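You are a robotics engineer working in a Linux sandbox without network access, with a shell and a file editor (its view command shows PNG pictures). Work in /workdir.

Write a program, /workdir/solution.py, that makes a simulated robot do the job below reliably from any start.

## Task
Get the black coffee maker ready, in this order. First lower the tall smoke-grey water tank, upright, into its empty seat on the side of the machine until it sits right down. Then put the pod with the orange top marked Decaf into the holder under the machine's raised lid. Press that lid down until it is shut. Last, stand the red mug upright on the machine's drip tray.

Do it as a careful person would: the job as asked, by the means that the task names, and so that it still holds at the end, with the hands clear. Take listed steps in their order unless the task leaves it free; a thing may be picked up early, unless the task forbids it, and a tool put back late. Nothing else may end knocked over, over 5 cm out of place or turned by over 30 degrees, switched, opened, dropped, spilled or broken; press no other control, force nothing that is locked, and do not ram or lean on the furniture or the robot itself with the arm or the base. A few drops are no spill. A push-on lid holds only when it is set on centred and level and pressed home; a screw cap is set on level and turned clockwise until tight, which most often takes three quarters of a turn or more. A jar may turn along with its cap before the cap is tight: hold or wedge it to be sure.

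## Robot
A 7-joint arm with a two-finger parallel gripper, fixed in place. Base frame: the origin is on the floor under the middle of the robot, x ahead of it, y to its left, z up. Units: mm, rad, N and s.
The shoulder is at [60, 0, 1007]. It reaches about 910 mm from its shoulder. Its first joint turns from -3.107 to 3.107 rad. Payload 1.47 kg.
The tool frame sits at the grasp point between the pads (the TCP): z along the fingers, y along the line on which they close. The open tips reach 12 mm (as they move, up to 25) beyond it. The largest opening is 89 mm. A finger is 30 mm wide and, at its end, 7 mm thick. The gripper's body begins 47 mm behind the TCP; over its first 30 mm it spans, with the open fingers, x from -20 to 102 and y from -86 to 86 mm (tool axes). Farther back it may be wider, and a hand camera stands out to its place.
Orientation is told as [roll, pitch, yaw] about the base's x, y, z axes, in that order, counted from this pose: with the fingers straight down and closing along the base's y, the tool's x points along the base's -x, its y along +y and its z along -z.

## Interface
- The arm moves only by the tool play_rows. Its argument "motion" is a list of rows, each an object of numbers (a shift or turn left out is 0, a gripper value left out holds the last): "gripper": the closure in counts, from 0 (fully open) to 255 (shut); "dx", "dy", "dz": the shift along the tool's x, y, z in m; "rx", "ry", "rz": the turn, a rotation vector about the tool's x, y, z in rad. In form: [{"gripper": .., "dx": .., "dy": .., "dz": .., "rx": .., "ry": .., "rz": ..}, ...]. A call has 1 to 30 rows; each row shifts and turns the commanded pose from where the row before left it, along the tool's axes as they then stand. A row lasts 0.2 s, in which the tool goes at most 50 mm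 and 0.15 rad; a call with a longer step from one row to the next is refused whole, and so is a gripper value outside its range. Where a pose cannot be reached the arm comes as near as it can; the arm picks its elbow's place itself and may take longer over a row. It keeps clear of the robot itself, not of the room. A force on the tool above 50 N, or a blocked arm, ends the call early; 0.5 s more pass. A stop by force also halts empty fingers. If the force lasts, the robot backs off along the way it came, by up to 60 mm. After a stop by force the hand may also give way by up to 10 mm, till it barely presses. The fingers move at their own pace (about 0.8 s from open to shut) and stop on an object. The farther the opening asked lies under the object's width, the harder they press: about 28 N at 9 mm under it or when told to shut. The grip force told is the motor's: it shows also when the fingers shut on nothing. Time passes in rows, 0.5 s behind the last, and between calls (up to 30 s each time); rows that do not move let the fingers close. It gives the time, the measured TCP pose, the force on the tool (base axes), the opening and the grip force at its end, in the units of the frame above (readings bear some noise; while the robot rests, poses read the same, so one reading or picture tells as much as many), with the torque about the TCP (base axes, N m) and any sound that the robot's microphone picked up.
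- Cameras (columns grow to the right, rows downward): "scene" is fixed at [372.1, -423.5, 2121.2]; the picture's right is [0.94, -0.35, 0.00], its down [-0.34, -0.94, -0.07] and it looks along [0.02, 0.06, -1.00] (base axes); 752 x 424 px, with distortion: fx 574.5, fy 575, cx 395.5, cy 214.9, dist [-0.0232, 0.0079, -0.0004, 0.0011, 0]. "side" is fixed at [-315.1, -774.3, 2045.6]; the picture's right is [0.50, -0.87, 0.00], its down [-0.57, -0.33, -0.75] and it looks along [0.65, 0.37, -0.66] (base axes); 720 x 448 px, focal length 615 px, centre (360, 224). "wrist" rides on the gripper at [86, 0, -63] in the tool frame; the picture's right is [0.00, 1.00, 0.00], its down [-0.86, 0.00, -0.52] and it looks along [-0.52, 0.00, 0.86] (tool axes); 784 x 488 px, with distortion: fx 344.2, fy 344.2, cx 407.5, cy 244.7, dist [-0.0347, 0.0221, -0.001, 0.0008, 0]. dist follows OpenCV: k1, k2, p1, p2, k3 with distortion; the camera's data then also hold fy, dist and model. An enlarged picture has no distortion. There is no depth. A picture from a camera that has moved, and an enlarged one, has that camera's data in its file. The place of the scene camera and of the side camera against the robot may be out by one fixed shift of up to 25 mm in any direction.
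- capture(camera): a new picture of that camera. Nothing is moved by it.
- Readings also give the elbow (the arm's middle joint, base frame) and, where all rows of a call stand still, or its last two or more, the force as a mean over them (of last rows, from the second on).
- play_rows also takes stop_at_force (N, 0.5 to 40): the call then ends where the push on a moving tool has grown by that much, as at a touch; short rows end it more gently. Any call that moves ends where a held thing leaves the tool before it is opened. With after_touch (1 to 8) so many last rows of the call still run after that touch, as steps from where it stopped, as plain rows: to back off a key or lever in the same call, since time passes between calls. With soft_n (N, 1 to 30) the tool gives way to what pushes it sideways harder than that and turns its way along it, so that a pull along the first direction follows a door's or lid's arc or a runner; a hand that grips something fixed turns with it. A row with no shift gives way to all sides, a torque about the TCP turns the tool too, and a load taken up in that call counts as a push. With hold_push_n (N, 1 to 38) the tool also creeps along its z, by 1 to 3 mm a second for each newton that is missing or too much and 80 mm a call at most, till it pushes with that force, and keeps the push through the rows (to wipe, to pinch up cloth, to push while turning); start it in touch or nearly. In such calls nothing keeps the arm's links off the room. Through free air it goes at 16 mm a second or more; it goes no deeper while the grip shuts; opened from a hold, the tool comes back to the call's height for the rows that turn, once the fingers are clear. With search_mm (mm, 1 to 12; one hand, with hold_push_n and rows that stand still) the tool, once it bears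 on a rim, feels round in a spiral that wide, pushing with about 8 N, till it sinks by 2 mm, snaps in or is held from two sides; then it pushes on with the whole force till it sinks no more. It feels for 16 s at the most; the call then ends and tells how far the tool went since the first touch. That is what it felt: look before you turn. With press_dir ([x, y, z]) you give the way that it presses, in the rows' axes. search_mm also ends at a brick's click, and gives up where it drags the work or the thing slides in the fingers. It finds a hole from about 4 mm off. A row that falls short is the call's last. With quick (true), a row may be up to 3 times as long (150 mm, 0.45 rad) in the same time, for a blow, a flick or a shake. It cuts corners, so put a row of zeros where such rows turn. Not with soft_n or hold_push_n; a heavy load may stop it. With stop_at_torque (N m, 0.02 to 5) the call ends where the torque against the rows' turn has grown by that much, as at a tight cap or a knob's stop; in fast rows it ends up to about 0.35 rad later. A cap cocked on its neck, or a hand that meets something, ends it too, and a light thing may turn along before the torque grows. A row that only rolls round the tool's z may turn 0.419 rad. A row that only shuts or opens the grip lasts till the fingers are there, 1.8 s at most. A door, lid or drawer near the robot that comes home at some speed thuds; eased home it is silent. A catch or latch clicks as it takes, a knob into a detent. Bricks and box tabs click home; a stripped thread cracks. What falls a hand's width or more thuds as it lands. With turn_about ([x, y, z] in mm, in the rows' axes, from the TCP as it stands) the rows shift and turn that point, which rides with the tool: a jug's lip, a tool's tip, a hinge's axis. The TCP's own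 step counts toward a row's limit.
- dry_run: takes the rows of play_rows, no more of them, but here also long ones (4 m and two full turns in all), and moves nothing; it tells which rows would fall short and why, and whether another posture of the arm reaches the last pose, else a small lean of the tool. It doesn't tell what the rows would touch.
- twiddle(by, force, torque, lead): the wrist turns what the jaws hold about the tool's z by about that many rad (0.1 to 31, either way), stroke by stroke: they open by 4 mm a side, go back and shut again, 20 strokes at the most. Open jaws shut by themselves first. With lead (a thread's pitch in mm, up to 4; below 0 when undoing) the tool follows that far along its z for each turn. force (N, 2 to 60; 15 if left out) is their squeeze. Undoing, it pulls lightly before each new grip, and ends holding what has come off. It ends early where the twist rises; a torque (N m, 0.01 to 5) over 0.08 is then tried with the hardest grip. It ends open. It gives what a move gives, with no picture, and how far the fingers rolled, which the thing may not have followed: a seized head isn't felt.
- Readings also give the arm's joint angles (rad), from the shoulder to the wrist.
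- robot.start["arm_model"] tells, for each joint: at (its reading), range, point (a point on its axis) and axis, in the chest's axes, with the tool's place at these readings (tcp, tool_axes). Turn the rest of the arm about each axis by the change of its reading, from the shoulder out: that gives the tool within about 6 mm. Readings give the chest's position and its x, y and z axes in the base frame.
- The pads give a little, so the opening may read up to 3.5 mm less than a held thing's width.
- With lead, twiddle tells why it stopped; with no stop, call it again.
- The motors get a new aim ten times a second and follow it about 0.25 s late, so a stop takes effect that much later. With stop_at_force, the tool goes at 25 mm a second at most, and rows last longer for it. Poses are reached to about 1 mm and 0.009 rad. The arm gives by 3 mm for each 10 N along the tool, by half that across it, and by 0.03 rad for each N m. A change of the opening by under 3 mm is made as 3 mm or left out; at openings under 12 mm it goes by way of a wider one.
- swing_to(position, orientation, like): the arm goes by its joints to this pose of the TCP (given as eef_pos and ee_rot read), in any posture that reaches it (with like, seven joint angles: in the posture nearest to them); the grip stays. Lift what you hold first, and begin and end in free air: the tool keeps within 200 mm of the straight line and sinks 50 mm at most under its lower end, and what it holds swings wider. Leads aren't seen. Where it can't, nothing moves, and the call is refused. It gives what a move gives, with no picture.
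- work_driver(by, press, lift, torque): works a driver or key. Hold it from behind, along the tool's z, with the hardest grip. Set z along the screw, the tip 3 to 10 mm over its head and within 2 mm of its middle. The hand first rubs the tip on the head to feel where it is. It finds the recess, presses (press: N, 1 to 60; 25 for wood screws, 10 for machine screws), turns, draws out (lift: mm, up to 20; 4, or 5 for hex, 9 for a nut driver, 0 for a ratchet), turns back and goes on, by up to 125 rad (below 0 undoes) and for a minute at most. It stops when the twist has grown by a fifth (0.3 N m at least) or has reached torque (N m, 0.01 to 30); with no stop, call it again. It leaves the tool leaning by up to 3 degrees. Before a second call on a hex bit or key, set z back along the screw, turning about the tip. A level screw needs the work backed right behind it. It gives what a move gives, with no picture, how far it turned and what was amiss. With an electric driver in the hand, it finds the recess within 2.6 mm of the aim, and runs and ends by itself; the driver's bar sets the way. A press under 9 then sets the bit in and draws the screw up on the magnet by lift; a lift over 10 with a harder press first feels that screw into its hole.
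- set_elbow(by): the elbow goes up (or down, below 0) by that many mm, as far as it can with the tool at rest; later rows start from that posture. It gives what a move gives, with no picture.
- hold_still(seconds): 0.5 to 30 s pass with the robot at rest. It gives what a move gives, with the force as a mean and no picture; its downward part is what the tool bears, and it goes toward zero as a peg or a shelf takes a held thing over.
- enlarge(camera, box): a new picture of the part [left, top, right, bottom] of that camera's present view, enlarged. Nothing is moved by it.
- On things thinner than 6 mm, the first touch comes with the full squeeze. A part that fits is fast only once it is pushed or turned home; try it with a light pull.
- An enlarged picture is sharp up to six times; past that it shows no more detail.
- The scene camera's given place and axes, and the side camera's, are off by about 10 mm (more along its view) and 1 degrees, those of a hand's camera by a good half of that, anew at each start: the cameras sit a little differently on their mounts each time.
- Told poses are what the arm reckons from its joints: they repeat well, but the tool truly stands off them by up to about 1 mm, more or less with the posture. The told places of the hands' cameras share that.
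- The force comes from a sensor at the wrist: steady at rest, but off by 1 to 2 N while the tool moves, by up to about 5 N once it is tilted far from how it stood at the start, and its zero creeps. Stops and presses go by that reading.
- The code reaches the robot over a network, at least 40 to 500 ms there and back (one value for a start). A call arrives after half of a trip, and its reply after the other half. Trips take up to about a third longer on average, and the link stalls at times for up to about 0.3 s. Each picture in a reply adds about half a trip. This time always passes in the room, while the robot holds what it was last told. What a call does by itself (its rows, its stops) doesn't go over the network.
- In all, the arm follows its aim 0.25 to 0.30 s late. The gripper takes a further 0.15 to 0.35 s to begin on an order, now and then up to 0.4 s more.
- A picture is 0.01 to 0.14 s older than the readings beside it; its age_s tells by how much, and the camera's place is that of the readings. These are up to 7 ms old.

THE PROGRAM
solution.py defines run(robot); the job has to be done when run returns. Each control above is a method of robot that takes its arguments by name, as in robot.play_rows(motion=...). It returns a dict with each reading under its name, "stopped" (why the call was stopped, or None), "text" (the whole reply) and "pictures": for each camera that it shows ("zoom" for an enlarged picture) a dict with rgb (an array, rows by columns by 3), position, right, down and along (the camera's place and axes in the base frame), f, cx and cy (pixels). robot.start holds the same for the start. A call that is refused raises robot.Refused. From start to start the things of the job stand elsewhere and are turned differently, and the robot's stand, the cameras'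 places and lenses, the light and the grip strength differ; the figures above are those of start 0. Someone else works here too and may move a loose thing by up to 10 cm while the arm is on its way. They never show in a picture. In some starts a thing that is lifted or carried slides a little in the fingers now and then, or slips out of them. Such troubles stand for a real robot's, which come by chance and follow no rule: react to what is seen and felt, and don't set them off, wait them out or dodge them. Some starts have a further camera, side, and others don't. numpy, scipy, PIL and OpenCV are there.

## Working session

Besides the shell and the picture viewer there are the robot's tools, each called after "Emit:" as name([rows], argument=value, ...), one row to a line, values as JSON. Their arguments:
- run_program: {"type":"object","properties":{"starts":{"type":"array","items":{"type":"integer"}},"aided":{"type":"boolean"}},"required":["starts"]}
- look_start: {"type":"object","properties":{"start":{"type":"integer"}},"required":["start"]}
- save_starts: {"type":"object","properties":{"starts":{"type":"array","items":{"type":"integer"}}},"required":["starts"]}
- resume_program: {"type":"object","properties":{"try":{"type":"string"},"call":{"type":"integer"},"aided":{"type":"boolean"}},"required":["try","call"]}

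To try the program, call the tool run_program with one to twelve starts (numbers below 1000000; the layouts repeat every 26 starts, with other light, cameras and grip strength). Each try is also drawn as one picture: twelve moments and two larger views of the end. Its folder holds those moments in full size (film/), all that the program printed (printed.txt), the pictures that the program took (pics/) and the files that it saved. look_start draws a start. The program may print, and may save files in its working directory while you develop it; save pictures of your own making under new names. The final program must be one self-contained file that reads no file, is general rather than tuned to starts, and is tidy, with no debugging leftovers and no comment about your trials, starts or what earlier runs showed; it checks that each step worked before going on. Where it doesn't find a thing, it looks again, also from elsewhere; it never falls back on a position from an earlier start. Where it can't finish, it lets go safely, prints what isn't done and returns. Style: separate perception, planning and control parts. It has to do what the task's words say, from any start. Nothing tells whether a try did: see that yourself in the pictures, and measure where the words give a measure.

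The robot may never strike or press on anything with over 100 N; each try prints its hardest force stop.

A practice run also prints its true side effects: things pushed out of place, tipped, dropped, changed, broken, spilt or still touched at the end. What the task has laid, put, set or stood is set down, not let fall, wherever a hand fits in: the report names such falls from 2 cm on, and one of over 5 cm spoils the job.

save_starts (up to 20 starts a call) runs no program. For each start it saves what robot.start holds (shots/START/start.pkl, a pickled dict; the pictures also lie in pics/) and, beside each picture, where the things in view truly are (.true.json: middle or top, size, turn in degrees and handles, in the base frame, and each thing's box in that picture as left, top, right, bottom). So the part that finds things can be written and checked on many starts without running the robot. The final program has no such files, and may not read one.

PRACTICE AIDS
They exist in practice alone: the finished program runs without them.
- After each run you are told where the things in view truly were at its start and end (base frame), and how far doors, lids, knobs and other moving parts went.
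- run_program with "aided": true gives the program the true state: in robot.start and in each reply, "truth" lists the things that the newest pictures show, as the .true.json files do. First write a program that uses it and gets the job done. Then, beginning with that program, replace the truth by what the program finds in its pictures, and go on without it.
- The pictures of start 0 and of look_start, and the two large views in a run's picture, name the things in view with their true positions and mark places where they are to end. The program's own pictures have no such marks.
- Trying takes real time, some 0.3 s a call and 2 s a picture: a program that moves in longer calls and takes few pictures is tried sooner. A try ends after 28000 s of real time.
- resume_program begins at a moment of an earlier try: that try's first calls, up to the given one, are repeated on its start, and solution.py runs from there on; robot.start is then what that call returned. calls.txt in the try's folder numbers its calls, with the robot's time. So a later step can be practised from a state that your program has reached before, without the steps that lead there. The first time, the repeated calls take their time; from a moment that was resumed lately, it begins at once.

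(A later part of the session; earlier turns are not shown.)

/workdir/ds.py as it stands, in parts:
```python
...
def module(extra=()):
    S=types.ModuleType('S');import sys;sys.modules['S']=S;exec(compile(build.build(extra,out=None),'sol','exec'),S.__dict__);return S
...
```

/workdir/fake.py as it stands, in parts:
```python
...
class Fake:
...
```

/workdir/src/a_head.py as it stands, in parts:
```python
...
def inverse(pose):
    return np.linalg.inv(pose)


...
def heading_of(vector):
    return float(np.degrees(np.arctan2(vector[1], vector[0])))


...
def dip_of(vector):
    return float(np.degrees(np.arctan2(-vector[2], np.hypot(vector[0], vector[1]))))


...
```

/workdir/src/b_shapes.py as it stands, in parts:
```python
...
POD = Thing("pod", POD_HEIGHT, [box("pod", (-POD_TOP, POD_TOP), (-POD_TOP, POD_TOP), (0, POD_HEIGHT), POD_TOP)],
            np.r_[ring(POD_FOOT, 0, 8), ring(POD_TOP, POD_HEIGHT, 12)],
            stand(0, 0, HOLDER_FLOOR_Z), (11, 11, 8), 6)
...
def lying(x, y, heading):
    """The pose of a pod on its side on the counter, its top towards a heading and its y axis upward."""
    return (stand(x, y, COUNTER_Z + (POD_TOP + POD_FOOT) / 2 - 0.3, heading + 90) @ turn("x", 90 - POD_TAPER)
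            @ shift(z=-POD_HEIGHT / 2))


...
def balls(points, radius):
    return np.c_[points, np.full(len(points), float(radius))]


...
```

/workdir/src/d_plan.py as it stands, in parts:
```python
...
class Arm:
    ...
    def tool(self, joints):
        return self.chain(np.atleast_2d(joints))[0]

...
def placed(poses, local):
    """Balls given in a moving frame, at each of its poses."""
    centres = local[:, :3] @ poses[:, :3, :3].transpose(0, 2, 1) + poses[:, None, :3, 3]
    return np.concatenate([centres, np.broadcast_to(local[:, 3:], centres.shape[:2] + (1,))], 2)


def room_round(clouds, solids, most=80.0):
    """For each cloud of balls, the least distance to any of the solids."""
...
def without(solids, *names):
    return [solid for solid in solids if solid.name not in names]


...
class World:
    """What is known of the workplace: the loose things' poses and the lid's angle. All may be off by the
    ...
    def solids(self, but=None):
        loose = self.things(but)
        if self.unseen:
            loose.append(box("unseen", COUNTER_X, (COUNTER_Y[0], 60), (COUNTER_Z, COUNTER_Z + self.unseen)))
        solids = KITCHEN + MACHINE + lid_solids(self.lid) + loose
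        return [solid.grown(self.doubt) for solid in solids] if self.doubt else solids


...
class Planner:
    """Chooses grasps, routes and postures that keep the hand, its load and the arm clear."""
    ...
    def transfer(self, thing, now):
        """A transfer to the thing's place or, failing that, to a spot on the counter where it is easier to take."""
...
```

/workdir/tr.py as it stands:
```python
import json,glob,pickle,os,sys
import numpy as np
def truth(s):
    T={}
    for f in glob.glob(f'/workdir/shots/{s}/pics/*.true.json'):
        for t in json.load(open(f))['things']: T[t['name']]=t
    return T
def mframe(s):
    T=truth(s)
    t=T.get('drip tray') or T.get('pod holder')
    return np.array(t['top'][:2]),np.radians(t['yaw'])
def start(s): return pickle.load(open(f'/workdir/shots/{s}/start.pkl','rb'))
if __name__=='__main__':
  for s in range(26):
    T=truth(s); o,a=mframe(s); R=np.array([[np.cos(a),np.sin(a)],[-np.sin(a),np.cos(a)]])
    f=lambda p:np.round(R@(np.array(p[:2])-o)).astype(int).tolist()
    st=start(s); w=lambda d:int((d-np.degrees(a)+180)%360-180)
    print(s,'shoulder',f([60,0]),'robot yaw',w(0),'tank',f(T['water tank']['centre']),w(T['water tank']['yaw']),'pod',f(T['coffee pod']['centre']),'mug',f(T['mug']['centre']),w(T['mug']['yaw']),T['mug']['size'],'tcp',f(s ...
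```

```bash
cd /workdir && sed -n 1,330p src/c_percept.py
```

```text
# ======================================================================================================
# Perception
# ======================================================================================================

COUNTER_COLOUR = np.float32([200, 182, 145])


def ramp(values, zero, one):
    return np.clip((values - zero) / (one - zero), 0, 1)


def hue_saturation_value(rgb):
    hue, saturation, value = cv2.split(cv2.cvtColor(rgb, cv2.COLOR_RGB2HSV))
    return wrap(hue), saturation, value


def balanced(rgb):
    """The picture with the colour cast and brightness taken out that show on the counter."""
    hue, saturation, value = hue_saturation_value(cv2.blur(rgb, (5, 5)))
    beige = (hue > 28) & (hue < 75) & (saturation > 0.12) & (saturation < 0.42) & (value > 110) & (value < 245)
    if beige.mean() < 0.03:
        return rgb
    lit = beige & (value > np.median(value[beige]))
    return rgb * np.clip(COUNTER_COLOUR / np.median(rgb[lit], axis=0), 0.8, 1.3)


def shades(rgb):
    """For each pixel, how much it looks like each kind of surface, from 0 to 1."""
    rgb = cv2.GaussianBlur(rgb, (0, 0), 0.7)
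    (red, green, blue), (hue, saturation, value) = cv2.split(rgb), hue_saturation_value(rgb)
    chroma = saturation * value
    grey = ramp(value, 28, 45) * ramp(value, 165, 135) * ramp(chroma, 48, 28)
    orange = ramp(np.abs(hue - 19), 10, 6) * ramp(saturation, 0.5, 0.7) * ramp(value, 60, 90)
    white = ramp(saturation, 0.22, 0.15) * ramp(value, 95, 125)
    contrast = cv2.morphologyEx(rgb, cv2.MORPH_GRADIENT, np.ones((5, 5))).max(2)
    return {
        "black": ramp(value, 95, 60) * ramp(chroma, 45, 28),
        "beige": ramp(value, 80, 120) * ramp(saturation, 0.5, 0.4) * ramp(saturation, 0.1, 0.18),
        "grey": grey,
        "grey edge": ramp(contrast, 10, 35) * cv2.dilate(grey, np.ones((5, 5))),
        "orange": orange,
        "white": white,
        "white or orange": np.maximum(white, orange),
        "red": ramp(red - green - 1.7 * np.abs(green - blue), 0, 35),
    }


class Camera:
    """What is known of a camera: the robot's base as it sees it, and how it sits against its told place
    (a small turn in rad and a shift, in its own axes), which may be off by about the spread."""

    def __init__(self, degrees, across, along):
        self.base = np.eye(4)
        self.error = np.zeros(6)
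        self.spread = np.r_[np.radians([degrees] * 3), across, across, along]


class View:
    """A picture without distortion. For the hand's camera, the tool's pose in the robot's frame goes with it."""

    def __init__(self, picture, camera, tool=None, opening=None):
        self.matrix = np.array([[picture["f"], 0, picture["cx"] - 0.5],
                                [0, picture.get("fy", picture["f"]), picture["cy"] - 0.5], [0, 0, 1]])
        lens = np.array(picture.get("dist", np.zeros(5)), float)
        self.rgb = balanced(cv2.undistort(np.float32(picture["rgb"]), self.matrix, lens))
        self.shades = shades(self.rgb)
        self.told = shift(*picture["position"])
        axes = np.transpose([picture["right"], picture["down"], picture["along"]])
        self.told[:3, :3] = Rotation.from_matrix(axes).as_matrix()
        self.camera, self.tool, self.opening = camera, tool, opening

    @property
    def pose(self):
        return self.camera.base @ self.told @ twist(self.camera.error)

    @property
    def eye(self):
        return self.pose[:3, 3]

    @property
    def fingers(self):
        if self.tool is None:
            return []
        return [part.grown(1).moved(self.camera.base @ self.tool) for part in finger_solids(self.opening)]

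    def project(self, points):
        """The pixels for points in the camera's frame; those behind it land outside the picture."""
        pixels = points @ self.matrix.T
        return np.where(pixels[..., 2:] > 30, pixels[..., :2] / np.maximum(pixels[..., 2:], 30), -1e4)

    def shows(self, pixels, border=4):
        return ((pixels > border) & (pixels < np.subtract(self.rgb.shape[1::-1], border + 1))).all(-1)

    def evidence(self, shade, points):
        """From 1 where points of the machine's frame show this shade to -1 where they don't; 0 out of view."""
        pixels = self.project(apply(inverse(self.pose), points))
        return (2 * sampled(self.shades[shade], pixels) - 1) * self.shows(pixels)


def sampled(image, pixels):
    return cv2.remap(image, np.float32(pixels), None, cv2.INTER_LINEAR, borderMode=cv2.BORDER_REPLICATE)


@dataclass
class Edges:
    """Points on a shape's outline, with the direction along the outline and the one out of the shape."""
    points: np.ndarray
    along: np.ndarray
    outward: np.ndarray

    def __getitem__(self, chosen):
        return Edges(self.points[chosen], self.along[chosen], self.outward[chosen])

    def moved(self, pose):
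        return Edges(apply(pose, self.points), self.along @ pose[:3, :3].T, self.outward @ pose[:3, :3].T)


def joined(parts):
    return Edges(*(np.concatenate([np.empty((0, 3))] + [getattr(part, name) for part in parts])
                   for name in ("points", "along", "outward")))


def flanks(half, radius, eye):
    """Where lines from an eye in the plane graze a rectangle with rounded corners, and the normals there."""
    corners = grid((1, -1), (1, -1)) * np.subtract(half, radius)
    if np.hypot(*np.maximum(np.abs(eye) - corners[0], 0)) < radius + 1:
        return
    ways = (corners - eye) @ (1, 1j)
    for side in (1, -1):
        grazing = ways * np.exp(side * 1j * np.arcsin(radius / np.abs(ways)))
        best = np.argmax(side * np.angle(grazing / -(eye @ (1, 1j))))
        normal = side * 1j * grazing[best] / abs(grazing[best])
        yield corners[best] + radius * np.array([normal.real, normal.imag]), (normal.real, normal.imag)


def straight_edges(solid, eye, axis, trim, step):
    """The parts of a rounded box's outline that run along one of its axes."""
    across = [(axis + 1) % 3, (axis + 2) % 3]
    length = solid.half[axis] - trim
    spots = np.linspace(-length, length, int(2 * length / step) + 1) if length > step / 2 else np.zeros(1)
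    parts = []
    for point, normal in flanks(solid.half[across], solid.radius, apply(inverse(solid.pose), eye)[across]):
        part = Edges(*np.zeros((3, len(spots), 3)))
        part.points[:, axis], part.points[:, across] = spots, point
        part.along[:, axis], part.outward[:, across] = 1, normal
        parts.append(part)
    return joined(parts).moved(solid.pose)


def hidden(solids, eye, points, beyond=1.0):
    """Tells for each point whether a solid covers it or, looking that many times as far, lies behind it."""
    points = eye + (points - eye) * beyond
    return np.any([np.zeros(points.shape[:-1], bool)] + [solid.hides(eye, points) for solid in solids], axis=0)


def silhouette(solids, others, eye, step):
    """The part of their outline that rounded boxes show against anything but each other and the others."""
    parts = []
    for solid in solids:
        edges = joined([straight_edges(solid, eye, axis, solid.radius + 1.5, step) for axis in range(3)])
        rest = [other for other in solids + others if other is not solid]
        parts.append(edges[~hidden(rest, eye, edges.points + 0.4 * step * edges.outward, beyond=3)])
    return joined(parts)


@dataclass
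class Outline:
    """Edges that a view should show, with this shade on their inner side. For any values of the unknowns,
    frame gives the pose of the edges' frame in the camera's."""
    view: View
    edges: Edges
    shade: str
    frame: callable

    def pixels(self, values, aside=0.0):
        return self.view.project(apply(self.frame(values), self.edges.points + aside))

    def probe(self, values, spread, offsets):
        """For each point in the picture: the strength of an edge at each offset (pixels) across the outline,
        and how far the point goes that way for each unknown's spread."""
        pixels = self.pixels(values)
        along = unit(self.pixels(values, self.edges.along) - pixels)
        across = along[:, ::-1] * (1, -1)
        across *= np.sign(((self.pixels(values, self.edges.outward) - pixels) * across).sum(1, keepdims=True))
        slopes = np.transpose([((self.pixels(values + 0.01 * step) - pixels) * across).sum(1) / 0.01
                               for step in np.diag(spread)])
        seen = self.view.shows(pixels)
        if not seen.any():
            return np.empty((0, len(offsets))), slopes[seen]
        spots = (pixels[:, None] + offsets[:, None] * across[:, None])[seen]

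        def strip(image, out):
            return np.mean([sampled(image, spots + (out * across + side * along)[seen, None]) for side in (-1, 1)], 0)

        step = np.linalg.norm(strip(self.view.rgb, 1) - strip(self.view.rgb, -1), axis=2)
        peak = (step >= np.roll(step, 1, 1)) & (step > np.roll(step, -1, 1)) & self.view.shows(spots)
        shade = self.view.shades[self.shade]
        contrast = ramp(step / (30 + strip(self.view.rgb, 0).mean(2)), 0.04, 0.2)
        return peak * contrast * strip(shade, -2) * (1 - 0.7 * strip(shade, 2.5)), slopes[seen]


def probed(outlines, values, spread, reach):
    """Offsets up to the reach (pixels), and what Outline.probe gives for all the outlines together."""
    offsets = span(-reach, reach, 0.5)
    probes = [part.probe(values, spread, offsets) for part in outlines(values) if len(part.edges.points)]
    return offsets, *map(np.concatenate, zip((np.empty((0, len(offsets))), np.empty((0, len(values)))), *probes))


def seek(outlines, values, spread, reach):
    """Tries many values of the unknowns, scattered by about the spread, for those at which the most of the
    outlines lies on edges. outlines(values) gives the outlines."""
    offsets, strengths, slopes = probed(outlines, values, spread, reach)
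    if not len(slopes):
        return values
    rng, moves = np.random.default_rng(0), np.zeros((1, len(values)))
    for scale in (1, 0.3, 0.1):
        blur = max(scale * reach / 14, 0.8)
        table = np.minimum(strengths @ np.exp(-0.5 * ((offsets - offsets[:, None]) / blur) ** 2), 1)
        table[:, [0, -1]] = 0
        moves = np.r_[moves, moves[rng.integers(len(moves), size=2500)] + rng.normal(0, scale, (2500, len(values)))]
        columns = np.clip(2 * (moves @ slopes.T + reach) + 0.5, 0, len(offsets) - 1).astype(int)
        scores = table[np.arange(len(table)), columns].mean(1) - 0.004 * (moves ** 2).sum(1)
        moves = moves[np.argsort(-scores)[:12]]
    return values + moves[0] * spread


def fit(outlines, values, likely, spread, reaches):
    """The nearby values of the unknowns at which the outlines lie best on edges, the share of their points that
    then do, and the number of these. The unknowns are off the likely values by about the spread. Edges are
    sought in rounds, each with its reach (pixels)."""
    for reach in reaches:
        offsets, strengths, slopes = probed(outlines, values, spread, reach)
        move, drift = np.zeros(len(values)), (values - likely) / spread.clip(1e-6)
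        for blur in np.geomspace(reach / 2, 0.8, 10):
            pulls = strengths * np.exp(-0.5 * ((offsets - (slopes @ move)[:, None]) / blur) ** 2)
            found = pulls.sum(1)
            weights = found / (found + 0.2) / (1 + blur) ** 2
            targets = pulls @ offsets / np.maximum(found, 1e-9)
            move = np.linalg.solve(slopes.T * weights @ slopes + np.eye(len(move)), slopes.T * weights @ targets - drift)
        values = values + move * spread
    count = int((found > 0.15).sum())
    return values, count / max(len(found), 1), count


def scan(evidence, probes, xs, ys, yaws):
    """Upright poses on a grid, those first at which the probes agree best with a picture, and how well (at most 1).
    A probe is (shade, weight, points on one level); evidence(shade, points) tells what the picture shows."""
    step = xs[1] - xs[0]
    pad = int(max(np.hypot(*points[:, :2].T).max() for _, _, points in probes) / step) + 2
    x, y = np.meshgrid(*(axis[0] + step * np.arange(-pad, len(axis) + pad) for axis in (xs, ys)), indexing="ij")
    scores = np.zeros((len(yaws), len(xs), len(ys)), np.float32)
    for shade, weight, points in probes:
        layer = np.float32(evidence(shade, np.dstack([x, y, np.full(x.shape, points[0, 2])])) * weight / len(points))
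        for score, yaw in zip(scores, yaws):
            for i, j in np.round(apply(turn("z", yaw), points)[:, :2] / step).astype(int) + pad:
                score += layer[i:i + len(xs), j:j + len(ys)]
    while True:
        k, i, j = np.unravel_index(scores.argmax(), scores.shape)
        yield stand(xs[i], ys[j], 0, yaws[k]), scores.max() / sum(abs(weight) for _, weight, _ in probes)
        scores[:, np.hypot(xs[:, None] - xs[i], ys - ys[j]) < 25] = -np.inf


def span(low, high, step):
    return np.arange(low, high + step / 2, step, dtype=float)


MACHINE_PROBES = [
    ("black", 1.0, grid(span(-66, 66, 33), span(-56, 56, 28), (925,))),
    ("black", 0.5, grid(span(-150, 60, 42), span(75, 235, 40), (925,))),
    ("black", 1.0, grid(span(-66, 66, 33), span(-48, 48, 32), (1145,))),
    ("black", 1.0, grid(span(-66, 66, 33), span(80, 230, 30), (1195,))),
    ("beige", 1.0, np.r_[grid((90, 115), span(-100, 50, 25), (COUNTER_Z,)),
                         grid(span(-60, 60, 20), (-80, -105), (COUNTER_Z,))]),
    ("beige", 1.0, grid(span(-50, 450, 50), (-180, -140), (COUNTER_Z,))),
    ("beige", -1.0, np.r_[grid(span(-150, 450, 50), (-225,), (COUNTER_Z,)),
                          grid((-180,), span(-180, 180, 40), (COUNTER_Z,))]),
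]


def machine_outlines(view, others, values):
    """The outlines of the machine and of its lid. The unknowns are the camera's error, a shift and turn of
    the robot's base, and the lid's angle."""
    def frame(values):
        return inverse(stand(values[6], values[7], 0, values[8]) @ view.camera.base @ view.told @ twist(values[:6]))

    eye, lid = inverse(frame(values))[:3, 3], lid_solids(values[9])
    step = np.linalg.norm(eye - LID_HINGE[:3, 3]) / 80
    body, cover = (edges[~hidden(others + view.fingers, eye, edges.points)]
                   for edges in (silhouette(MACHINE, lid, eye, step), silhouette(lid, MACHINE, eye, step)))
    return [Outline(view, body, "black", frame),
            Outline(view, cover.moved(inverse(lid_pose(values[9]))), "black",
                    lambda values: frame(values) @ lid_pose(values[9]))]


def finger_outlines(view, values):
    """The outline of the fingertips. The first six unknowns are the camera's error."""
    def frame(values):
        return inverse(view.told @ twist(values[:6])) @ view.tool

    parts = finger_solids(view.opening)
    edges = silhouette(without(parts, "root"), [], inverse(frame(values))[:3, 3], 1.0)
    x, _, z = edges.points.T
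    return [Outline(view, edges[z > np.where(x > 0, -3, -20)], "black", frame)]


def level_edges(half, power, z, step, inner=False):
    points, normals = oval(half, power, z, int(np.pi * np.sum(half) / step) + 8)
    return Edges(points, np.cross((0, 0, 1), normals), -normals if inner else normals)


def vessel_edges(half, power, height, eye, step):
    """For an upright vessel: its rim's far side and near side, the near side of its foot, and its two flanks."""
    rim, foot = (level_edges(half, power, z, step) for z in (height, 0))
    near = ((eye - rim.points) * rim.outward).sum(1) > 0
    grazed = foot[near != np.roll(near, 1)]
    grazed.along = np.cross(grazed.outward, grazed.along)
    sides = joined([grazed.moved(shift(z=z)) for z in np.arange(10, height - 10, 2 * step)])
    return rim[~near], rim[near], foot[near], sides


def tank_edges(eye, step):
    far, near, foot, sides = vessel_edges(TANK_HALF, TANK_POWER, TANK_HEIGHT, eye, step)
    return joined([far, near[::2], foot[::2], sides, level_edges(TANK_INSIDE, TANK_POWER, TANK_HEIGHT, 2 * step, True)])


def pod_edges(eye, step):
    return level_edges((POD_TOP, POD_TOP), 2, POD_HEIGHT, step)


def cup_edges(eye, step):
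```

```bash
cd /workdir && sed -n 330,610p src/c_percept.py; cat build.py; cat dev.py
```

```text
def cup_edges(eye, step):
    """The outline of the pod's whole tapering cup."""
    foot, top = (level_edges((radius, radius), 2, z, step) for radius, z in ((POD_FOOT, 0), (POD_TOP, POD_HEIGHT)))
    facing = ((eye - top.points) * (top.outward - (0, 0, np.tan(np.radians(POD_TAPER))))).sum(1) > 0
    near = ((eye - foot.points) * (foot.outward - (0, 0, np.tan(np.radians(POD_TAPER))))).sum(1) > 0
    grazed = top[facing != np.roll(facing, 1)]
    grazed.along = unit(grazed.outward * (POD_TOP - POD_FOOT) + (0, 0, POD_HEIGHT))
    sides = [replace(grazed, points=grazed.points - down * grazed.along) for down in np.arange(3, POD_HEIGHT, step)]
    edges = joined([top[facing != (eye[2] > POD_HEIGHT)], foot[near != (eye[2] < 0)], *sides])
    return replace(edges, outward=unit(edges.points - (0, 0, POD_HEIGHT / 2)))


def mug_edges(eye, step):
    """The red body's outline, and where its rim meets the white inside."""
    far, _, _, sides = vessel_edges((MUG_RADIUS, MUG_RADIUS), 2, MUG_HEIGHT, eye, step)
    return joined([far, sides, level_edges((MUG_INSIDE, MUG_INSIDE), 2, MUG_HEIGHT, step, True)])


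@dataclass(frozen=True)
class Looks:
    """How a thing shows in pictures: its shade, probes and yaws to scan for it with, its edges as seen from
    an eye, the shares of these that have to show where it is expected and elsewhere, and the play that it
    has in the fingers (turns and shifts)."""
    shade: str
    probes: list
    yaws: np.ndarray
    least_score: float
    edges: callable
    shares: tuple
    play: tuple


LOOKS = {
    "tank": Looks("grey", [("grey", 0.4, grid((-25, 0, 25), span(-68, 68, 34), (z,))) for z in (15, 90, 165)]
                  + [("grey edge", weight, oval(TANK_HALF + out, TANK_POWER, TANK_HEIGHT, 36)[0])
                     for weight, out in ((3.0, -2), (-1.0, 12))],
                  span(-90, 85, 5), 0.2, tank_edges, (0.35, 0.55), ((3, 1, 1), (1, 5, 5))),
    "pod": Looks("orange", [("orange", 1.0, np.r_[ring(9, POD_HEIGHT, 8), ring(16, POD_HEIGHT, 14)]),
                            ("orange", -1.0, ring(29, POD_HEIGHT, 20))],
                 np.zeros(1), 0.3, pod_edges, (0.4, 0.6), ((5, 5, 0), (3, 3, 4))),
    "lying pod": Looks("white or orange", [("white or orange", 1.0, np.r_[ring(6, 20, 6), ring(14, 20, 12)]),
                                           ("white", -1.0, ring(42, 20, 24))],
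                       np.zeros(1), 0.45, cup_edges, (0.45, 0.6), None),
    "mug": Looks("red", [("red", 1.0, ring(MUG_RADIUS - 1.5, MUG_HEIGHT, 40)), ("red", -1.0, ring(29, MUG_HEIGHT, 20))],
                 np.zeros(1), 0.2, mug_edges, (0.3, 0.36), ((3, 3, 0), (3, 3, 4))),
}


def is_lying(thing, pose):
    return thing is POD and tilt_of(pose) > 45


def looks_of(thing, pose):
    return LOOKS["lying pod" if is_lying(thing, pose) else thing.name]


def thing_outlines(thing, pose, views, others, values):
    """A thing's outlines in these views. The unknowns are its turn and shift off a pose, about its top."""
    looks, outlines = looks_of(thing, pose), []
    for view in views:
        def frame(values, camera=inverse(view.pose)):
            return camera @ nudged(thing, pose, values)

        eye = inverse(frame(values))[:3, 3]
        edges = looks.edges(eye, 4 * np.linalg.norm(eye - (0, 0, thing.height)) / view.matrix[0, 0])
        covered = hidden(others + view.fingers, view.eye, apply(nudged(thing, pose, values), edges.points))
        outlines.append(Outline(view, edges[~covered], looks.shade, frame))
    return outlines


def nudged(thing, pose, values):
    return pose @ shift(z=thing.height) @ twist(values) @ shift(z=-thing.height)


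def fit_thing(thing, guess, views, others, degrees, mm):
    """A thing's pose, off the guess by about these turns and shifts in its own axes; the share of its outline
    that is then seen, and the number of points on that."""
    def outlines(values):
        return thing_outlines(thing, guess, views, others, values)

    spread = np.r_[np.radians(degrees), mm]
    top = apply(guess, (0, 0, thing.height))
    reach = np.ceil(2.5 * max(mm) * max(view.matrix[0, 0] / np.linalg.norm(view.eye - top) for view in views))
    values = seek(outlines, np.zeros(6), spread, np.clip(reach, 8, 60))
    values = seek(outlines, values, spread / 4, np.clip(reach // 4, 4, 15))
    values, share, count = fit(outlines, values, 0, spread, (4, 3))
    return nudged(thing, guess, values), share, count


def handle_yaw(pose, views, others):
    """The yaw at which a mug's handle shows red beside its body, or None where that isn't clear."""
    yaws = span(-180, 178, 2)
    bend = np.radians(span(15, 165, 7.5))
    handle = np.c_[MUG_RADIUS + 30 * np.sin(bend), 0 * bend, np.mean(HANDLE_Z) + 27 * np.cos(bend)]
    points = np.array([apply(stand(*pose[:3, 3], yaw), handle) for yaw in yaws])
    evidence = np.hstack([view.evidence("red", points) * ~hidden(others + view.fingers, view.eye, points)
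                          * (line_gaps(view.eye, points, pose, MUG_HEIGHT) > MUG_RADIUS + 3) for view in views])
    blur = np.exp(-0.5 * (wrap(yaws - yaws[:, None]) / 3) ** 2)
    scores = evidence.sum(1) / (np.abs(evidence).sum(1) + 5) @ blur / blur.sum(0)
    return yaws[scores.argmax()] if scores.max() > 0.15 else None


def line_gaps(eye, points, pose, height):
    """How near lines from an eye through points come to the upright axis of a pose, between its foot and a height."""
    eye, points = apply(inverse(pose), eye), apply(inverse(pose), points)
    ways = points - eye
    nearest = -(ways[..., :2] @ eye[:2]) / (ways[..., :2] ** 2).sum(-1)
    levels = np.sort([(z - eye[2]) / ways[..., 2] for z in (0, height)], axis=0)
    return np.linalg.norm(eye[:2] + ways[..., :2] * np.clip(nearest, *levels)[..., None], axis=-1)


def on_counter(pose):
    return abs(pose[2, 3] - COUNTER_Z) < 8 and tilt_of(pose) < 10


class Sight:
    """Takes the pictures, and keeps what they show of the machine and the things in the world."""

    def __init__(self, robot, hand, world):
        self.robot, self.hand, self.world = robot, hand, world
        self.cameras = {"wrist": Camera(0.4, 3, 8), "scene": Camera(1, 15, 25), "side": Camera(1, 15, 25)}
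        self.newest, self.brightest = None, 0

    def picture(self, camera):
        return self.robot.capture(camera=camera)["pictures"][camera]

    def above(self):
        return View(self.picture("scene"), self.cameras["scene"])

    def wrist(self):
        self.newest = self.picture("wrist")
        return self.hand_view(self.newest)

    def hand_view(self, picture):
        return View(picture, self.cameras["wrist"], inverse(self.hand.base) @ self.hand.tool, self.hand.width)

    # The machine

    def machine_roughly(self):
        """The robot's base in the machine's frame, as a fixed camera sees it."""
        for name in ("scene", "side", "scene"):
            if name not in self.robot.start["pictures"]:
                continue
            view = View(self.picture(name), self.cameras[name])
            room = span(-900, 900, 10)
            pose, score = next(scan(view.evidence, MACHINE_PROBES, room, room, span(0, 355, 5)))
            if score > 0.5:
                view.camera.base = inverse(pose)
                self.register([view], (12, 12, 3, 0), 20)
                for camera in self.cameras.values():
                    camera.base = view.camera.base
                return view.camera.base
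        raise Failed("the coffee maker is nowhere to be seen")

    def machine_closely(self, views):
        """The robot's base as these pictures from the hand show it, or None. The open fingers, which stay dark in
        all of them, tell how the camera sits."""
        camera = self.cameras["wrist"]
        self.brightest = np.maximum(self.brightest, self.newest["rgb"])
        fingers = self.hand_view(dict(self.newest, rgb=self.brightest))
        camera.error = np.zeros(6)
        for spread, reach in [(camera.spread * (0, 0, 0, 1.3, 1.3, 1.3), 45), (camera.spread / 3, 12)]:
            camera.error = seek(lambda values: finger_outlines(fingers, values), camera.error, spread, reach)
        share = self.register(views, (25, 25, 2.5, 5), 60, fingers)
        if share > 0.42:
            return camera.base
        camera.base = self.hand.base
        return None

    def register(self, views, doubt, reach, fingers=None):
        """Fits a camera's place and the lid's angle to the machine's outline, and gives the share of it that is seen.
        The doubt is that of the base's shift and turn and of the lid."""
        camera, things = views[0].camera, self.world.things()

        def outlines(values):
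            return [part for view in views for part in machine_outlines(view, things, values)]

        values = likely = np.r_[camera.error, 0, 0, 0, self.world.lid]
        values = seek(outlines, values, np.r_[np.zeros(6), doubt], reach)
        values = seek(outlines, values, np.r_[np.zeros(6), doubt] / 4, reach / 4)
        values, share, _ = fit(lambda values: outlines(values) + (finger_outlines(fingers, values) if fingers else []),
                               values, np.r_[np.zeros(9), likely[9]], np.r_[camera.spread, 30, 30, 3, doubt[3]], (6, 3))
        camera.error, self.world.lid = values[:6], values[9]
        camera.base = stand(values[6], values[7], 0, values[8]) @ camera.base
        return share

    def lid_angle(self, view):
        """The angle at which the lid's outline shows best."""
        def seen(angle):
            outline = machine_outlines(view, self.world.things(), np.r_[view.camera.error, 0, 0, 0, angle])[1:]
            _, strengths, _ = probed(lambda _: outline, np.r_[view.camera.error, 0, 0, 0, angle], np.ones(10), 2.5)
            return (strengths.max(1) - 0.25).sum()

        return max(span(0, LID_WIDEST, 1.25), key=seen)

    # The loose things

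    def blinds(self, thing):
        """All that may hide a thing."""
        return MACHINE + lid_solids(self.world.lid) + self.world.things(but=thing)

    def fitted(self, thing, guess, views, expected):
        """The pose near a guess at which a thing fits the views best, and how well; None if too little of it shows."""
        yaw = 4 * (thing is TANK)
        if is_lying(thing, guess):
            middle = apply(guess, (0, 0, POD_HEIGHT / 2))
            guess, degrees, mm = lying(*middle[:2], heading_of(guess[:, 2])), (0, 9, 0), (6, 0, 5)
        elif on_counter(guess):
            guess, degrees, mm = stand(*guess[:2, 3], COUNTER_Z, yaw_of(guess)), (0, 0, yaw), (7, 7, 0)
        else:
            degrees, mm = (1.5, 1.5, yaw), (4, 4, 3)
        pose, share, count = fit_thing(thing, guess, views, self.blinds(thing), degrees, mm)
        self.dbg = share, count
        enough = share >= looks_of(thing, guess).shares[0 if expected else 1] and count >= 10
        return (pose, share * count) if enough else (None, 0)

    def measure(self, thing, guess, views):
        return self.fitted(thing, guess, views, True)[0]

    def spots(self, thing, looks, view):
        """Upright poses on the counter at which a view shows something like this, and where there is room."""
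        blinds, fixed = self.blinds(thing) + view.fingers, without(MACHINE + KITCHEN, "counter")

        def evidence(shade, points):
            points = points + (0, 0, COUNTER_Z)
            return view.evidence(shade, points) * ~hidden(blinds, view.eye, points)

        places = scan(evidence, looks.probes, span(*COUNTER_X, 4), span(COUNTER_Y[0], 120, 4), looks.yaws)
        return [raised(pose, COUNTER_Z) for pose, score in itertools.islice(places, 12) if score > looks.least_score
                and room_round(placed(raised(pose, COUNTER_Z + 10)[None], balls(thing.skin, 0)), fixed)[0] > -8]

    def find(self, thing, views):
        """Seeks a thing at its home and all over the counter; the pod, if it stands nowhere, on its side too."""
        fits = [self.fitted(thing, guess, [view], False)
                for view in views for guess in self.spots(thing, LOOKS[thing.name], view) + [thing.home]]
        if thing is POD and all(pose is None for pose, _ in fits):
            fits += [self.fitted(POD, lying(*spot[:2, 3], heading), [view], False) for view in views
                     for spot in self.spots(POD, LOOKS["lying pod"], view)[:2] for heading in range(0, 360, 20)]
        self.dbg2 = fits
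        return max(fits, key=lambda entry: entry[1])[0]

    def keep(self, thing, pose, views):
        """Puts a pose into the world. False if the views don't show the mug's handle, whose yaw then stays."""
        seen = True
        if thing is MUG:
            yaw = handle_yaw(pose, views, self.blinds(MUG))
            seen = yaw is not None
            pose = pose @ turn("z", (yaw if seen else yaw_of(self.world.poses.get(MUG.name, pose))) - yaw_of(pose))
        self.world.poses[thing.name] = pose
        return seen

    def update_from_above(self, things):
        """Takes from the ceiling camera the poses of those things that were unknown or have been moved."""
        view = self.above()
        for thing in things:
            pose, known = self.find(thing, [view]), self.world.poses.get(thing.name)
            if pose is not None and pose[2, 3] < COUNTER_Z + 19 and not thing.is_home(pose) and (known is None or gap(known, pose)[0] > 25):
                self.keep(thing, pose, [view])

    def update(self, thing, views):
        """Measures a thing in pictures from the hand's camera, or seeks it there. False if they don't show it."""
        known = self.world.poses.get(thing.name)
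        pose = None if known is None else self.fitted(thing, known, views, False)[0]
        if pose is None:
            pose = self.find(thing, views)
        return pose is not None and self.keep(thing, pose, views)

    def in_hand(self, thing, guess):
        """The pose of a held thing, or None if it isn't seen. It is taken to have slid, or to lean too, only where
        that fits the picture clearly better."""
        view, blinds = self.wrist(), self.blinds(thing)
        top = thing.skin[thing.skin[:, 2] == thing.height]
        if hidden(blinds, view.eye, apply(guess, top)).mean() > 0.2:
            return None
        degrees, mm = np.array(LOOKS[thing.name].play)
        fits = [(fit_thing(thing, guess, [view], blinds, degrees * lean, mm * slide), favour)
                for lean, slide, favour in [(0.1, 0.2, 1.1), (0.1, 1, 1.06), (1, 1, 1)]]
        (pose, share, count), _ = max(fits, key=lambda entry: entry[0][2] * entry[1])
        return pose if share >= LOOKS[thing.name].shares[0] and count >= 40 else None


import sys
parts=['a_head','b_shapes','c_percept','d_plan','e_control','f_job']
import os
def build(extra=(),skip=(),out='solution.py'):
    s=''.join(open(f'/workdir/src/{p}.py').read() for p in parts if p not in skip and os.path.exists(f'/workdir/src/{p}.py'))
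    for e in extra: s+='\n\n'+open(e).read()
    if out: open('/workdir/'+out,'w').write(s)
    return s
if __name__=='__main__': build(sys.argv[1:])
import pickle as _pk,time as _time
np.set_printoptions(precision=1,suppress=True,linewidth=200)
META=[];TR={};DEV={}
def _see(r):
    if 'truth' not in r: return
    if 'true' not in DEV:
        t=[t for t in r['truth'] if t['name'] in('drip tray','pod holder')][0];DEV['true']=inverse(stand(*t['top'][:2],0,t['yaw']))
    for t in r['truth']:
        n={'water tank':'tank','coffee pod':'pod','mug':'mug'}.get(t['name'])
        if n:
            P=DEV['true']@stand(*t['centre'],t['yaw'])@shift(-18*(n=='mug'),0,-dict(tank=125,pod=21.5,mug=48)[n])
            if n=='pod' and P[1,3]>100 and P[0,3]>150: continue
            TR[n]=P;TR[n+'_tilt']=t['tilt']
        if t['name']=='pod lid': TR['lid']=t['now']
def _picture(s,cam):
    if not META: _see(s.robot.start)
    r=s.robot.capture(camera=cam);_see(r);p=dict(r['pictures'][cam]);p.pop('rgb')
    f=_sys._getframe(2);tag=f.f_code.co_name
    META.append(dict(p,cam=cam,tag=tag,tool=inverse(s.hand.base)@s.hand.tool,true=DEV.get('true'),base=s.hand.base,err=s.cameras['wrist'].error,w=s.hand.width,T=dict(TR),W=dict(s.world.poses),lid=s.world.lid,t=s.hand.reading['t'],q=s.hand.joints));_pk.dump(META,open('meta.pkl','wb'))
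    return r['pictures'][cam]
Sight.picture=_picture
def _off(s,thing,P,tag,lim):
    if P is None: print(f"  t{s.hand.reading['t']} pic{len(META)-1} {tag} {thing.name} None");return
    if thing.name in TR:
        T=TR[thing.name];d=(P-T)[:3,3]
        if np.linalg.norm(d)>lim or TR[thing.name+'_tilt']>2 or thing is MUG and abs(wrap(yaw_of(P)-yaw_of(T)))>10: print(f"  t{s.hand.reading['t']} pic{len(META)-1} {tag} {thing.name} error",d,f'yaw {wrap(yaw_of(P)-yaw_of(T),360 if thing is MUG else 180):.0f} tilt {tilt_of(P):.1f} true',TR[thing.name+'_tilt'])
_me=Sight.measure
def _measure(s,thing,guess,views):
    P=_me(s,thing,guess,views);_off(s,thing,P,_sys._getframe(1).f_code.co_name,4);return P
Sight.measure=_measure
_ih=Sight.in_hand
def _in_hand(s,thing,guess):
    P=_ih(s,thing,guess)
    if P is not None:
        _off(s,thing,P,'in_hand',4.5)
        if sum(gap(P,guess))>4: print(f"  t{s.hand.reading['t']} pic{len(META)-1} slid {thing.name}",(P-guess)[:3,3],round(gap(P,guess)[1],1),'at',P[:3,3])
    elif thing is TANK: _off(s,thing,P,'in_hand',4)
    return P
Sight.in_hand=_in_hand
_up=Sight.update
def _update(s,thing,views):
    ok=_up(s,thing,views);_off(s,thing,s.world.poses[thing.name] if ok else None,'update',5);return ok
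Sight.update=_update
_lr=Job.look_round
def _look_round(s):
    _lr(s)
    if 'true' in DEV: D=s.hand.base@inverse(DEV['true']);print('base error',D[:2,3],round(yaw_of(D),2),'t',s.hand.reading['t'])
Job.look_round=_look_round
import sys as _sys
_tr=Planner.transfer
def _transfer(s,thing,now):
    b=_tr(s,thing,now)
    if b: g=b.route[0]@b.grasp.tool;print(f'{b.thing.name}:{"" if b.final else "*"}{b.grasp.kind} c{b.cost:.0f} h{heading_of(g[:,2]):.0f} d{dip_of(g[:,2]):.0f}',b.route[0][:3,3])
    return b
Planner.transfer=_transfer
_sw=Control.swing
def _swing(s,j,t):
    ok=_sw(s,j,t)
    if not ok or np.abs(s.joints-j).max()>.35 or s.stopped: print('  swing off',j.round(2).tolist(),s.joints.round(2).tolist(),s.stopped)
    return ok
Control.swing=_swing
_pl=Control.play
def _play(s,poses,**o):
    ok=_pl(s,poses,**o)
    if (not ok and 'as much as was asked' not in s.stopped) or s.reading.get('heard','click')!='click': print('  t',s.reading['t'],'STOP',s.stopped,s.reading.get('heard'),s.tool[:3,3],s.width,s.force)
    return ok
Control.play=_play
_run=run
class _R:
    def __init__(s,r): s._r=r
    def __getattr__(s,k):
        f=getattr(s._r,k)
        if k in('start','Refused'): return f
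        def g(**kw):
            try: return f(**kw)
            except s._r.Refused as e: print('  REFUSED',k,str(e)[:300],{a:np.round(b,2).tolist() for a,b in kw.items() if a in('position','orientation')});raise
        return g
def run(robot): _run(_R(robot))
```

```bash
cd /workdir && cat fake.py fstub.py fall.sh ed.py; cat mv.py
```

```text
"""kinematic stand-in for the robot (no pictures)"""
import numpy as np,pickle,copy
from scipy.spatial.transform import Rotation
import tr
class Fake:
    class Refused(Exception): pass
    def __init__(s,S,n,layout=None):
        s.S=S;st=tr.start(n);s.arm=S.Arm(st,np.eye(4));s.q=np.array(st['joint angles']);s.T=s.arm.tool(s.q)[0];s.t=0;s.w=89.;s.calls=0
        T=tr.truth(n);o,a=tr.mframe(n);s.M=S.stand(*o,0,np.degrees(a));P=lambda k:S.stand(*T[k]['centre'][:2],915,T[k]['yaw'])
        s.P=dict(tank=P('water tank'),pod=P('coffee pod'),mug=P('mug')@S.shift(-18))
        for k,v in (layout or {}).items(): s.P[k]=s.M@v
        s.lid=61.9;s.held=None;s.f=np.zeros(3);s.heard=None;s.press=0;s.worst=(99,'');s.marm=S.Arm(st,S.inverse(s.M));s.hook=None
        s.start=dict(st,**s.reply())
    def truth(s):
        S=s.S;out=[dict(name='drip tray',top=s.M[:3,3].tolist(),yaw=S.yaw_of(s.M)),dict(name='pod lid',now=s.lid)]
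        for k,n,h in(('tank','water tank',125),('pod','coffee pod',21.5),('mug','mug',48)):
            P=s.P[k];out.append(dict(name=n,centre=S.apply(P,(18*(k=='mug'),0,h)).tolist(),yaw=S.yaw_of(P),tilt=round(S.tilt_of(P))))
        return out
    def reply(s,stopped=None):
        s.calls+=1;T=s.arm.tool(s.q)[0];s.t+=.7
        r={'t':round(s.t,1),'eef_pos':T[:3,3].tolist(),'ee_rot':Rotation.from_matrix(T[:3,:3]@s.S.FINGERS_DOWN).as_euler('xyz').tolist(),'force':(s.f+(0,0,-dict(tank=8.6,pod=.2,mug=3.2)[s.held[0]] if s.held else 0)).tolist(),'wrist_torque':[0,0,0],'gripper_width':s.w,'grasp_force':0,'joint angles':s.q.tolist(),'stopped':stopped,'text':'','truth':s.truth()}
        if s.heard: r['heard']=s.heard;s.heard=None
        return r
    def check(s,q):
        S=s.S;m=S.inverse(s.M);w=S.World({k:m@v for k,v in s.P.items() if not(s.held and s.held[0]==k)},s.lid);sol=w.solids();sol=S.without(sol,'tank') if 18<s.w<26 or s.w<4 else sol
        T=s.marm.tool(q);a=s.marm.clearance(q,sol).min();h=S.room_round(S.placed(T,S.palm_balls(s.w)),sol).min()
        if min(a,h)<s.worst[0]:
            who=min(sol,key=lambda x:min(S.room_round(S.placed(T,S.palm_balls(s.w)),[x]).min(),s.marm.clearance(q,[x]).min())).name
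            s.worst=(round(float(min(a,h)),1),f'{"arm" if a<h else "palm"} t{s.t:.0f} {who} lid{s.lid:.0f} w{s.w:.0f} {T[-1,:3,3].round()}')
    def play_rows(s,motion,stop_at_force=None,**kw):
        S=s.S;assert 1<=len(motion)<=30;Q=[];stopped=None
        for r in motion:
            v=np.array([r.get(k,0) for k in('rx','ry','rz','dx','dy','dz')]);assert np.linalg.norm(v[3:])<=.0501 and np.linalg.norm(v[:3])<=.1501,v
            v[3:]*=1000;T=s.T@S.twist(v);s.t+=.2
            if s.held:
                P=T@s.held[1];p=(S.inverse(s.M)@P)[:3,3]
                floor=1130 if max(abs(p[0]),abs(p[1]))<12 and p[2]>1100 else 935 if (abs(p[0])<73 and abs(p[1])<62) or (p[0]<-80 and p[1]>70) else 915
                if p[2]<floor-.01 and stop_at_force: T=S.shift(z=floor-p[2])@T;stopped='stopped in row 1: the force on the tool changed by as much as was asked'
                s.P[s.held[0]]=T@s.held[1]
            elif s.w<2:
                m=S.inverse(s.M);pts=S.placed((m@T)[None],S.finger_balls(0))
                while s.lid>2.5 and S.room_round(pts,S.lid_solids(s.lid))[0]<0: s.lid=max(2.5,s.lid-1)
                d=S.room_round(pts,S.lid_solids(s.lid))[0];s.f=np.array([0,0,max(0,-d)*6])
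                if d<-4 and s.lid>0: s.lid=0;s.heard='click'
            s.T=T
            for i in range(4): c,e=s.arm.step(s.q[None],T[None]);s.q=np.clip(s.q+c[0],s.arm.limits[:,0]-.12,s.arm.limits[:,1]+.12)
            Q.append(s.q)
            if e[0]>3: stopped='a row fell short';s.T=s.arm.tool(s.q)[0];print('FAKE short',e)
            if 'gripper' in r:
                w=89*(1-r['gripper']/255)
                if s.held and w>s.w: s.held=None
                if s.held is None:
                    if w<s.w:
                        for k,th in(('tank',S.TANK),('pod',S.POD),('mug',S.MUG)):
                            if S.room_round(S.placed(T[None],np.array([[0,0,10.,0]])),th.at(s.P[k]))[0]<6:
                                ww=3 if k=='tank' else 46 if k=='pod' else 82 if s.w>80 else 11
                                if w<ww: w=ww;s.held=(k,S.inverse(T)@s.P[k])
                    s.w=w
            if stopped: break
        s.check(np.array(Q))
        if s.hook: s.hook(s)
        return s.reply(stopped)
    def swing_to(s,position,orientation,like):
        s.check(np.linspace(s.q,like,20));s.q=np.array(like);s.T=s.arm.tool(s.q)[0];s.t+=1.5;s.swings=getattr(s,"swings",0)+1
        if s.hook: s.hook(s)
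        return s.reply()
    def hold_still(s,seconds): return s.reply()
    def capture(s,camera): return dict(s.reply(),pictures={camera:dict(rgb=0)})
    def enlarge(s,camera,box): return dict(s.reply(),pictures={'zoom':dict(rgb=0)})
if __name__=='__main__':
    import sys,os,ds;S=ds.module(['fstub.py']);os.makedirs('/tmp/f',exist_ok=True);os.chdir('/tmp/f')
    for n in eval(sys.argv[1]): f=Fake(S,n);S.run(f);print(n,f.worst,f.calls,round(f.t),"swings",getattr(f,"swings",0))
np.set_printoptions(precision=1,suppress=True,linewidth=200)
class _V:
    def __init__(s,eye): s.eye=eye
class Sight:
    def __init__(s,robot,hand,world): s.robot,s.hand,s.world=robot,hand,world;s.true=inverse(robot.M)
    def T(s,thing,guess=None):
        P=s.true@s.robot.P[thing.name]
        if guess is None or tilt_of(P)>30: return P
        d=yaw_of(guess)-yaw_of(P);return P@turn('z',d if thing is POD else 180*(abs(wrap(d))>90) if thing is TANK else 0)
    def wrist(s): return _V((s.hand.tool@CAMERA_MOUNT)[:3,3])
    def machine_roughly(s): s.world.lid=62.;return shift(15,-20,0)@s.true
    def machine_closely(s,v): return s.true
    def update_from_above(s,things):
        for t in things: s.update(t,None)
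    def update(s,thing,views): s.world.poses[thing.name]=s.T(thing,s.world.poses.get(thing.name));return True
    def measure(s,thing,guess,v): return s.T(thing,guess)
    def in_hand(s,thing,guess): return None
    def lid_angle(s,v): return s.robot.lid
_tr=Planner.transfer
def _transfer(s,thing,now):
    b=_tr(s,thing,now)
    if b: g=b.route[0]@b.grasp.tool;print(f'{b.thing.name}:{"" if b.final else "*"}{b.grasp.kind} c{b.cost:.0f} h{heading_of(g[:,2]):.0f} d{dip_of(g[:,2]):.0f}')
    return b
Planner.transfer=_transfer
export OMP_NUM_THREADS=1 OPENBLAS_NUM_THREADS=1
python3 fake.py "range(0,26,2)" > /tmp/fa.txt 2>&1 & python3 fake.py "range(1,26,2)" > /tmp/fb.txt 2>&1; wait
cat /tmp/fa.txt /tmp/fb.txt | grep -v "^press\|is ready" | sed 's/\[[^]]*915\. *\]//g' | awk '/^[0-9]/{print $0 " <- " a; a=""; next}{a=a $0 "|"}' | sort -n | sed "s/(5.9, 'palm t[0-9]* body[^)]*)//"
def sub(f,a,b,n=1):
    f=f if '/' in f or f.endswith('.py') else f'src/{f}.py'
    s=open(f).read(); assert s.count(a)>=1,(f,a); assert n==0 or s.count(a)==1,('many',f,a); open(f,'w').write(s.replace(a,b))
import pickle,glob,json,sys,cv2,numpy as np
from mont import mont
def load(run):
    d=glob.glob(f'/workdir/runs/{run}')[0];M=pickle.load(open(d+'/meta.pkl','rb'))
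    files=sorted(f for f in glob.glob(d+'/pics/*.png') if not f.split('/')[-1].startswith('000'))
    assert len(files)==len(M),(len(files),len(M))
    for m,f in zip(M,files): m['file']=f
    return M
def rgb(m): return cv2.imread(m['file'])[:,:,::-1].copy()
if __name__=='__main__':
    M=load(sys.argv[1]);idx=eval(sys.argv[2]) if len(sys.argv)>2 else range(len(M))
    mont([rgb(M[i]) for i in idx],int(sys.argv[3]) if len(sys.argv)>3 else 6,int(sys.argv[4]) if len(sys.argv)>4 else 300,'v/m.png',[f"{i} {M[i]['tag'][:7]} t{M[i]['t']:.0f}" for i in idx])
```

```bash
cd /workdir && cat > q1.py <<'E'
import sys,time,ds,numpy as np,fake
S=ds.module(['fstub.py'])
rng=np.random.default_rng(int(sys.argv[1]));tally={}
for k in range(int(sys.argv[2])):
    n=int(rng.integers(26));f=fake.Fake(S,n);m=S.inverse(f.M)
    while 1:
        P=S.lying(rng.uniform(-140,280),rng.uniform(-170,-40),rng.uniform(-180,180))
        w=S.World(dict(tank=S.SEAT,mug=m@f.P['mug']),62)
        if S.room_round(S.placed(P[None],S.balls(S.POD.skin,0)),S.without(w.solids(),'counter'))[0]>3: break
    w.poses['pod']=P;pl=S.Planner(f.marm,w);out=[];t=time.time()
    import io,contextlib
    for i in range(4):
        with contextlib.redirect_stdout(io.StringIO()): b=pl.transfer(S.POD,f.q)
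        if b is None: out.append('NONE');break
        g=b.route[0]@b.grasp.tool;out.append(f'{b.thing.name}{"" if b.final else "*"} c{b.cost:.0f} d{S.dip_of(g[:,2]):.0f} ph{S.heading_of(b.grasp.tool[:,2]):.0f}')
        if b.final: break
        w.poses[b.thing.name]=b.route[-1]
    key=out[-1]=='NONE' and 'none' or len(out);tally[key]=tally.get(key,0)+1
    if len(out)>1 or key=='none': print(n,P[:2,3].round(),round(S.heading_of(P[:,2])),out,round(time.time()-t,1))
print(tally)
E
export OMP_NUM_THREADS=1; (python3 q1.py 1 25 > /tmp/a.txt & python3 q1.py 2 25 > /tmp/b.txt; wait); cat /tmp/a.txt /tmp/b.txt
```

```text
12 [ 280. -158.] 162 ['mug* c4 d8 ph0', 'mug* c5 d14 ph15', 'mug* c4 d14 ph30', 'mug* c3 d14 ph30'] 9.2
13 [   1. -134.] 118 ['mug* c3 d14 ph45', 'mug* c4 d8 ph45', 'mug* c3 d14 ph15', 'mug* c2 d14 ph15'] 9.5
6 [  91. -188.] 91 ['mug* c5 d14 ph-30', 'mug* c6 d14 ph-15', 'mug* c5 d14 ph-15', 'mug* c6 d14 ph-15'] 8.0
10 [  91. -148.] 104 ['mug* c3 d14 ph45', 'mug* c3 d14 ph30', 'mug* c3 d14 ph0', 'mug* c3 d14 ph15'] 9.6
7 [ -54. -158.] 90 ['mug* c4 d14 ph-30', 'mug* c4 d14 ph0', 'mug* c3 d14 ph0', 'mug* c3 d14 ph0'] 9.9
7 [ -88. -110.] 100 ['mug* c4 d14 ph-30', 'mug* c4 d14 ph0', 'mug* c3 d8 ph0', 'mug* c3 d14 ph15'] 9.8
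15 [  39. -179.] 51 ['mug* c9 d45 ph-105', 'mug* c6 d65 ph-150', 'mug* c5 d30 ph180', 'mug* c4 d30 ph180'] 9.5
20 [ 121. -154.] 122 ['mug* c6 d30 ph180', 'NONE'] 9.2
22 [  74. -125.] 91 ['mug* c3 d14 ph15', 'mug* c4 d8 ph0', 'mug* c3 d14 ph15', 'mug* c4 d14 ph0'] 8.9
1 [ 209. -102.] 103 ['NONE'] 12.7
22 [142. -95.] 121 ['mug* c4 d14 ph15', 'mug* c4 d14 ph0', 'mug* c4 d14 ph0', 'mug* c4 d14 ph0'] 9.0
25 [ 243. -148.] -6 ['mug* c6 d45 ph135', 'mug* c4 d45 ph180', 'mug* c4 d20 ph180', 'mug* c4 d30 ph180'] 7.7
24 [233. -63.] -92 ['pod* c8 d53 ph-90', 'pod c9 d18 ph-45'] 3.0
21 [ 193. -161.] 119 ['NONE'] 9.2
8 [ 191. -133.] -45 ['NONE'] 13.0
{4: 10, 1: 10, 'none': 4, 2: 1}
21 [120. -55.] -112 ['pod* c10 d53 ph-90', 'pod c8 d18 ph-30'] 4.7
6 [-129. -152.] 57 ['mug* c4 d14 ph-30', 'mug* c4 d14 ph-15', 'mug* c3 d14 ph15', 'mug* c4 d14 ph15'] 9.4
7 [ -87. -133.] 61 ['mug* c4 d14 ph-30', 'mug* c4 d14 ph0', 'mug* c3 d8 ph0', 'mug* c3 d14 ph0'] 10.0
8 [199. -74.] -34 ['mug* c11 d30 ph180', 'mug* c4 d45 ph-165', 'mug* c4 d45 ph-150', 'mug* c4 d45 ph-150'] 13.0
15 [ 89. -50.] -22 ['mug* c14 d45 ph-105', 'mug* c5 d45 ph-165', 'mug* c4 d30 ph180', 'mug* c4 d10 ph180'] 13.2
13 [ 172. -124.] 143 ['mug* c5 d45 ph45', 'mug* c5 d14 ph30', 'mug* c5 d14 ph30', 'mug* c5 d14 ph30'] 9.9
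20 [189. -97.] -109 ['pod* c8 d68 ph-90', 'pod c9 d18 ph-30'] 2.9
2 [  34. -121.] 43 ['mug* c11 d12 ph-135', 'mug* c5 d45 ph-165', 'mug* c5 d30 ph180', 'mug* c4 d30 ph180'] 5.7
16 [ 140. -109.] 167 ['mug* c5 d30 ph180', 'NONE'] 11.8
0 [ -49. -118.] 97 ['mug* c4 d45 ph-165', 'mug* c4 d45 ph-165', 'mug* c4 d45 ph-150', 'mug* c4 d45 ph-165'] 9.1
17 [ -73. -129.] 61 ['mug* c5 d45 ph-135', 'mug* c3 d45 ph-165', 'mug* c3 d45 ph-165', 'mug* c3 d45 ph-165'] 9.6
1 [245. -78.] 106 ['mug* c17 d14 ph0', 'mug* c7 d14 ph45', 'mug* c8 d14 ph0', 'mug* c4 d14 ph45'] 11.4
6 [-142.  -63.] 21 ['mug* c4 d14 ph-30', 'mug* c4 d14 ph-15', 'mug* c3 d14 ph15', 'mug* c4 d14 ph15'] 9.3
{2: 2, 4: 10, 1: 12, 'none': 1}
```

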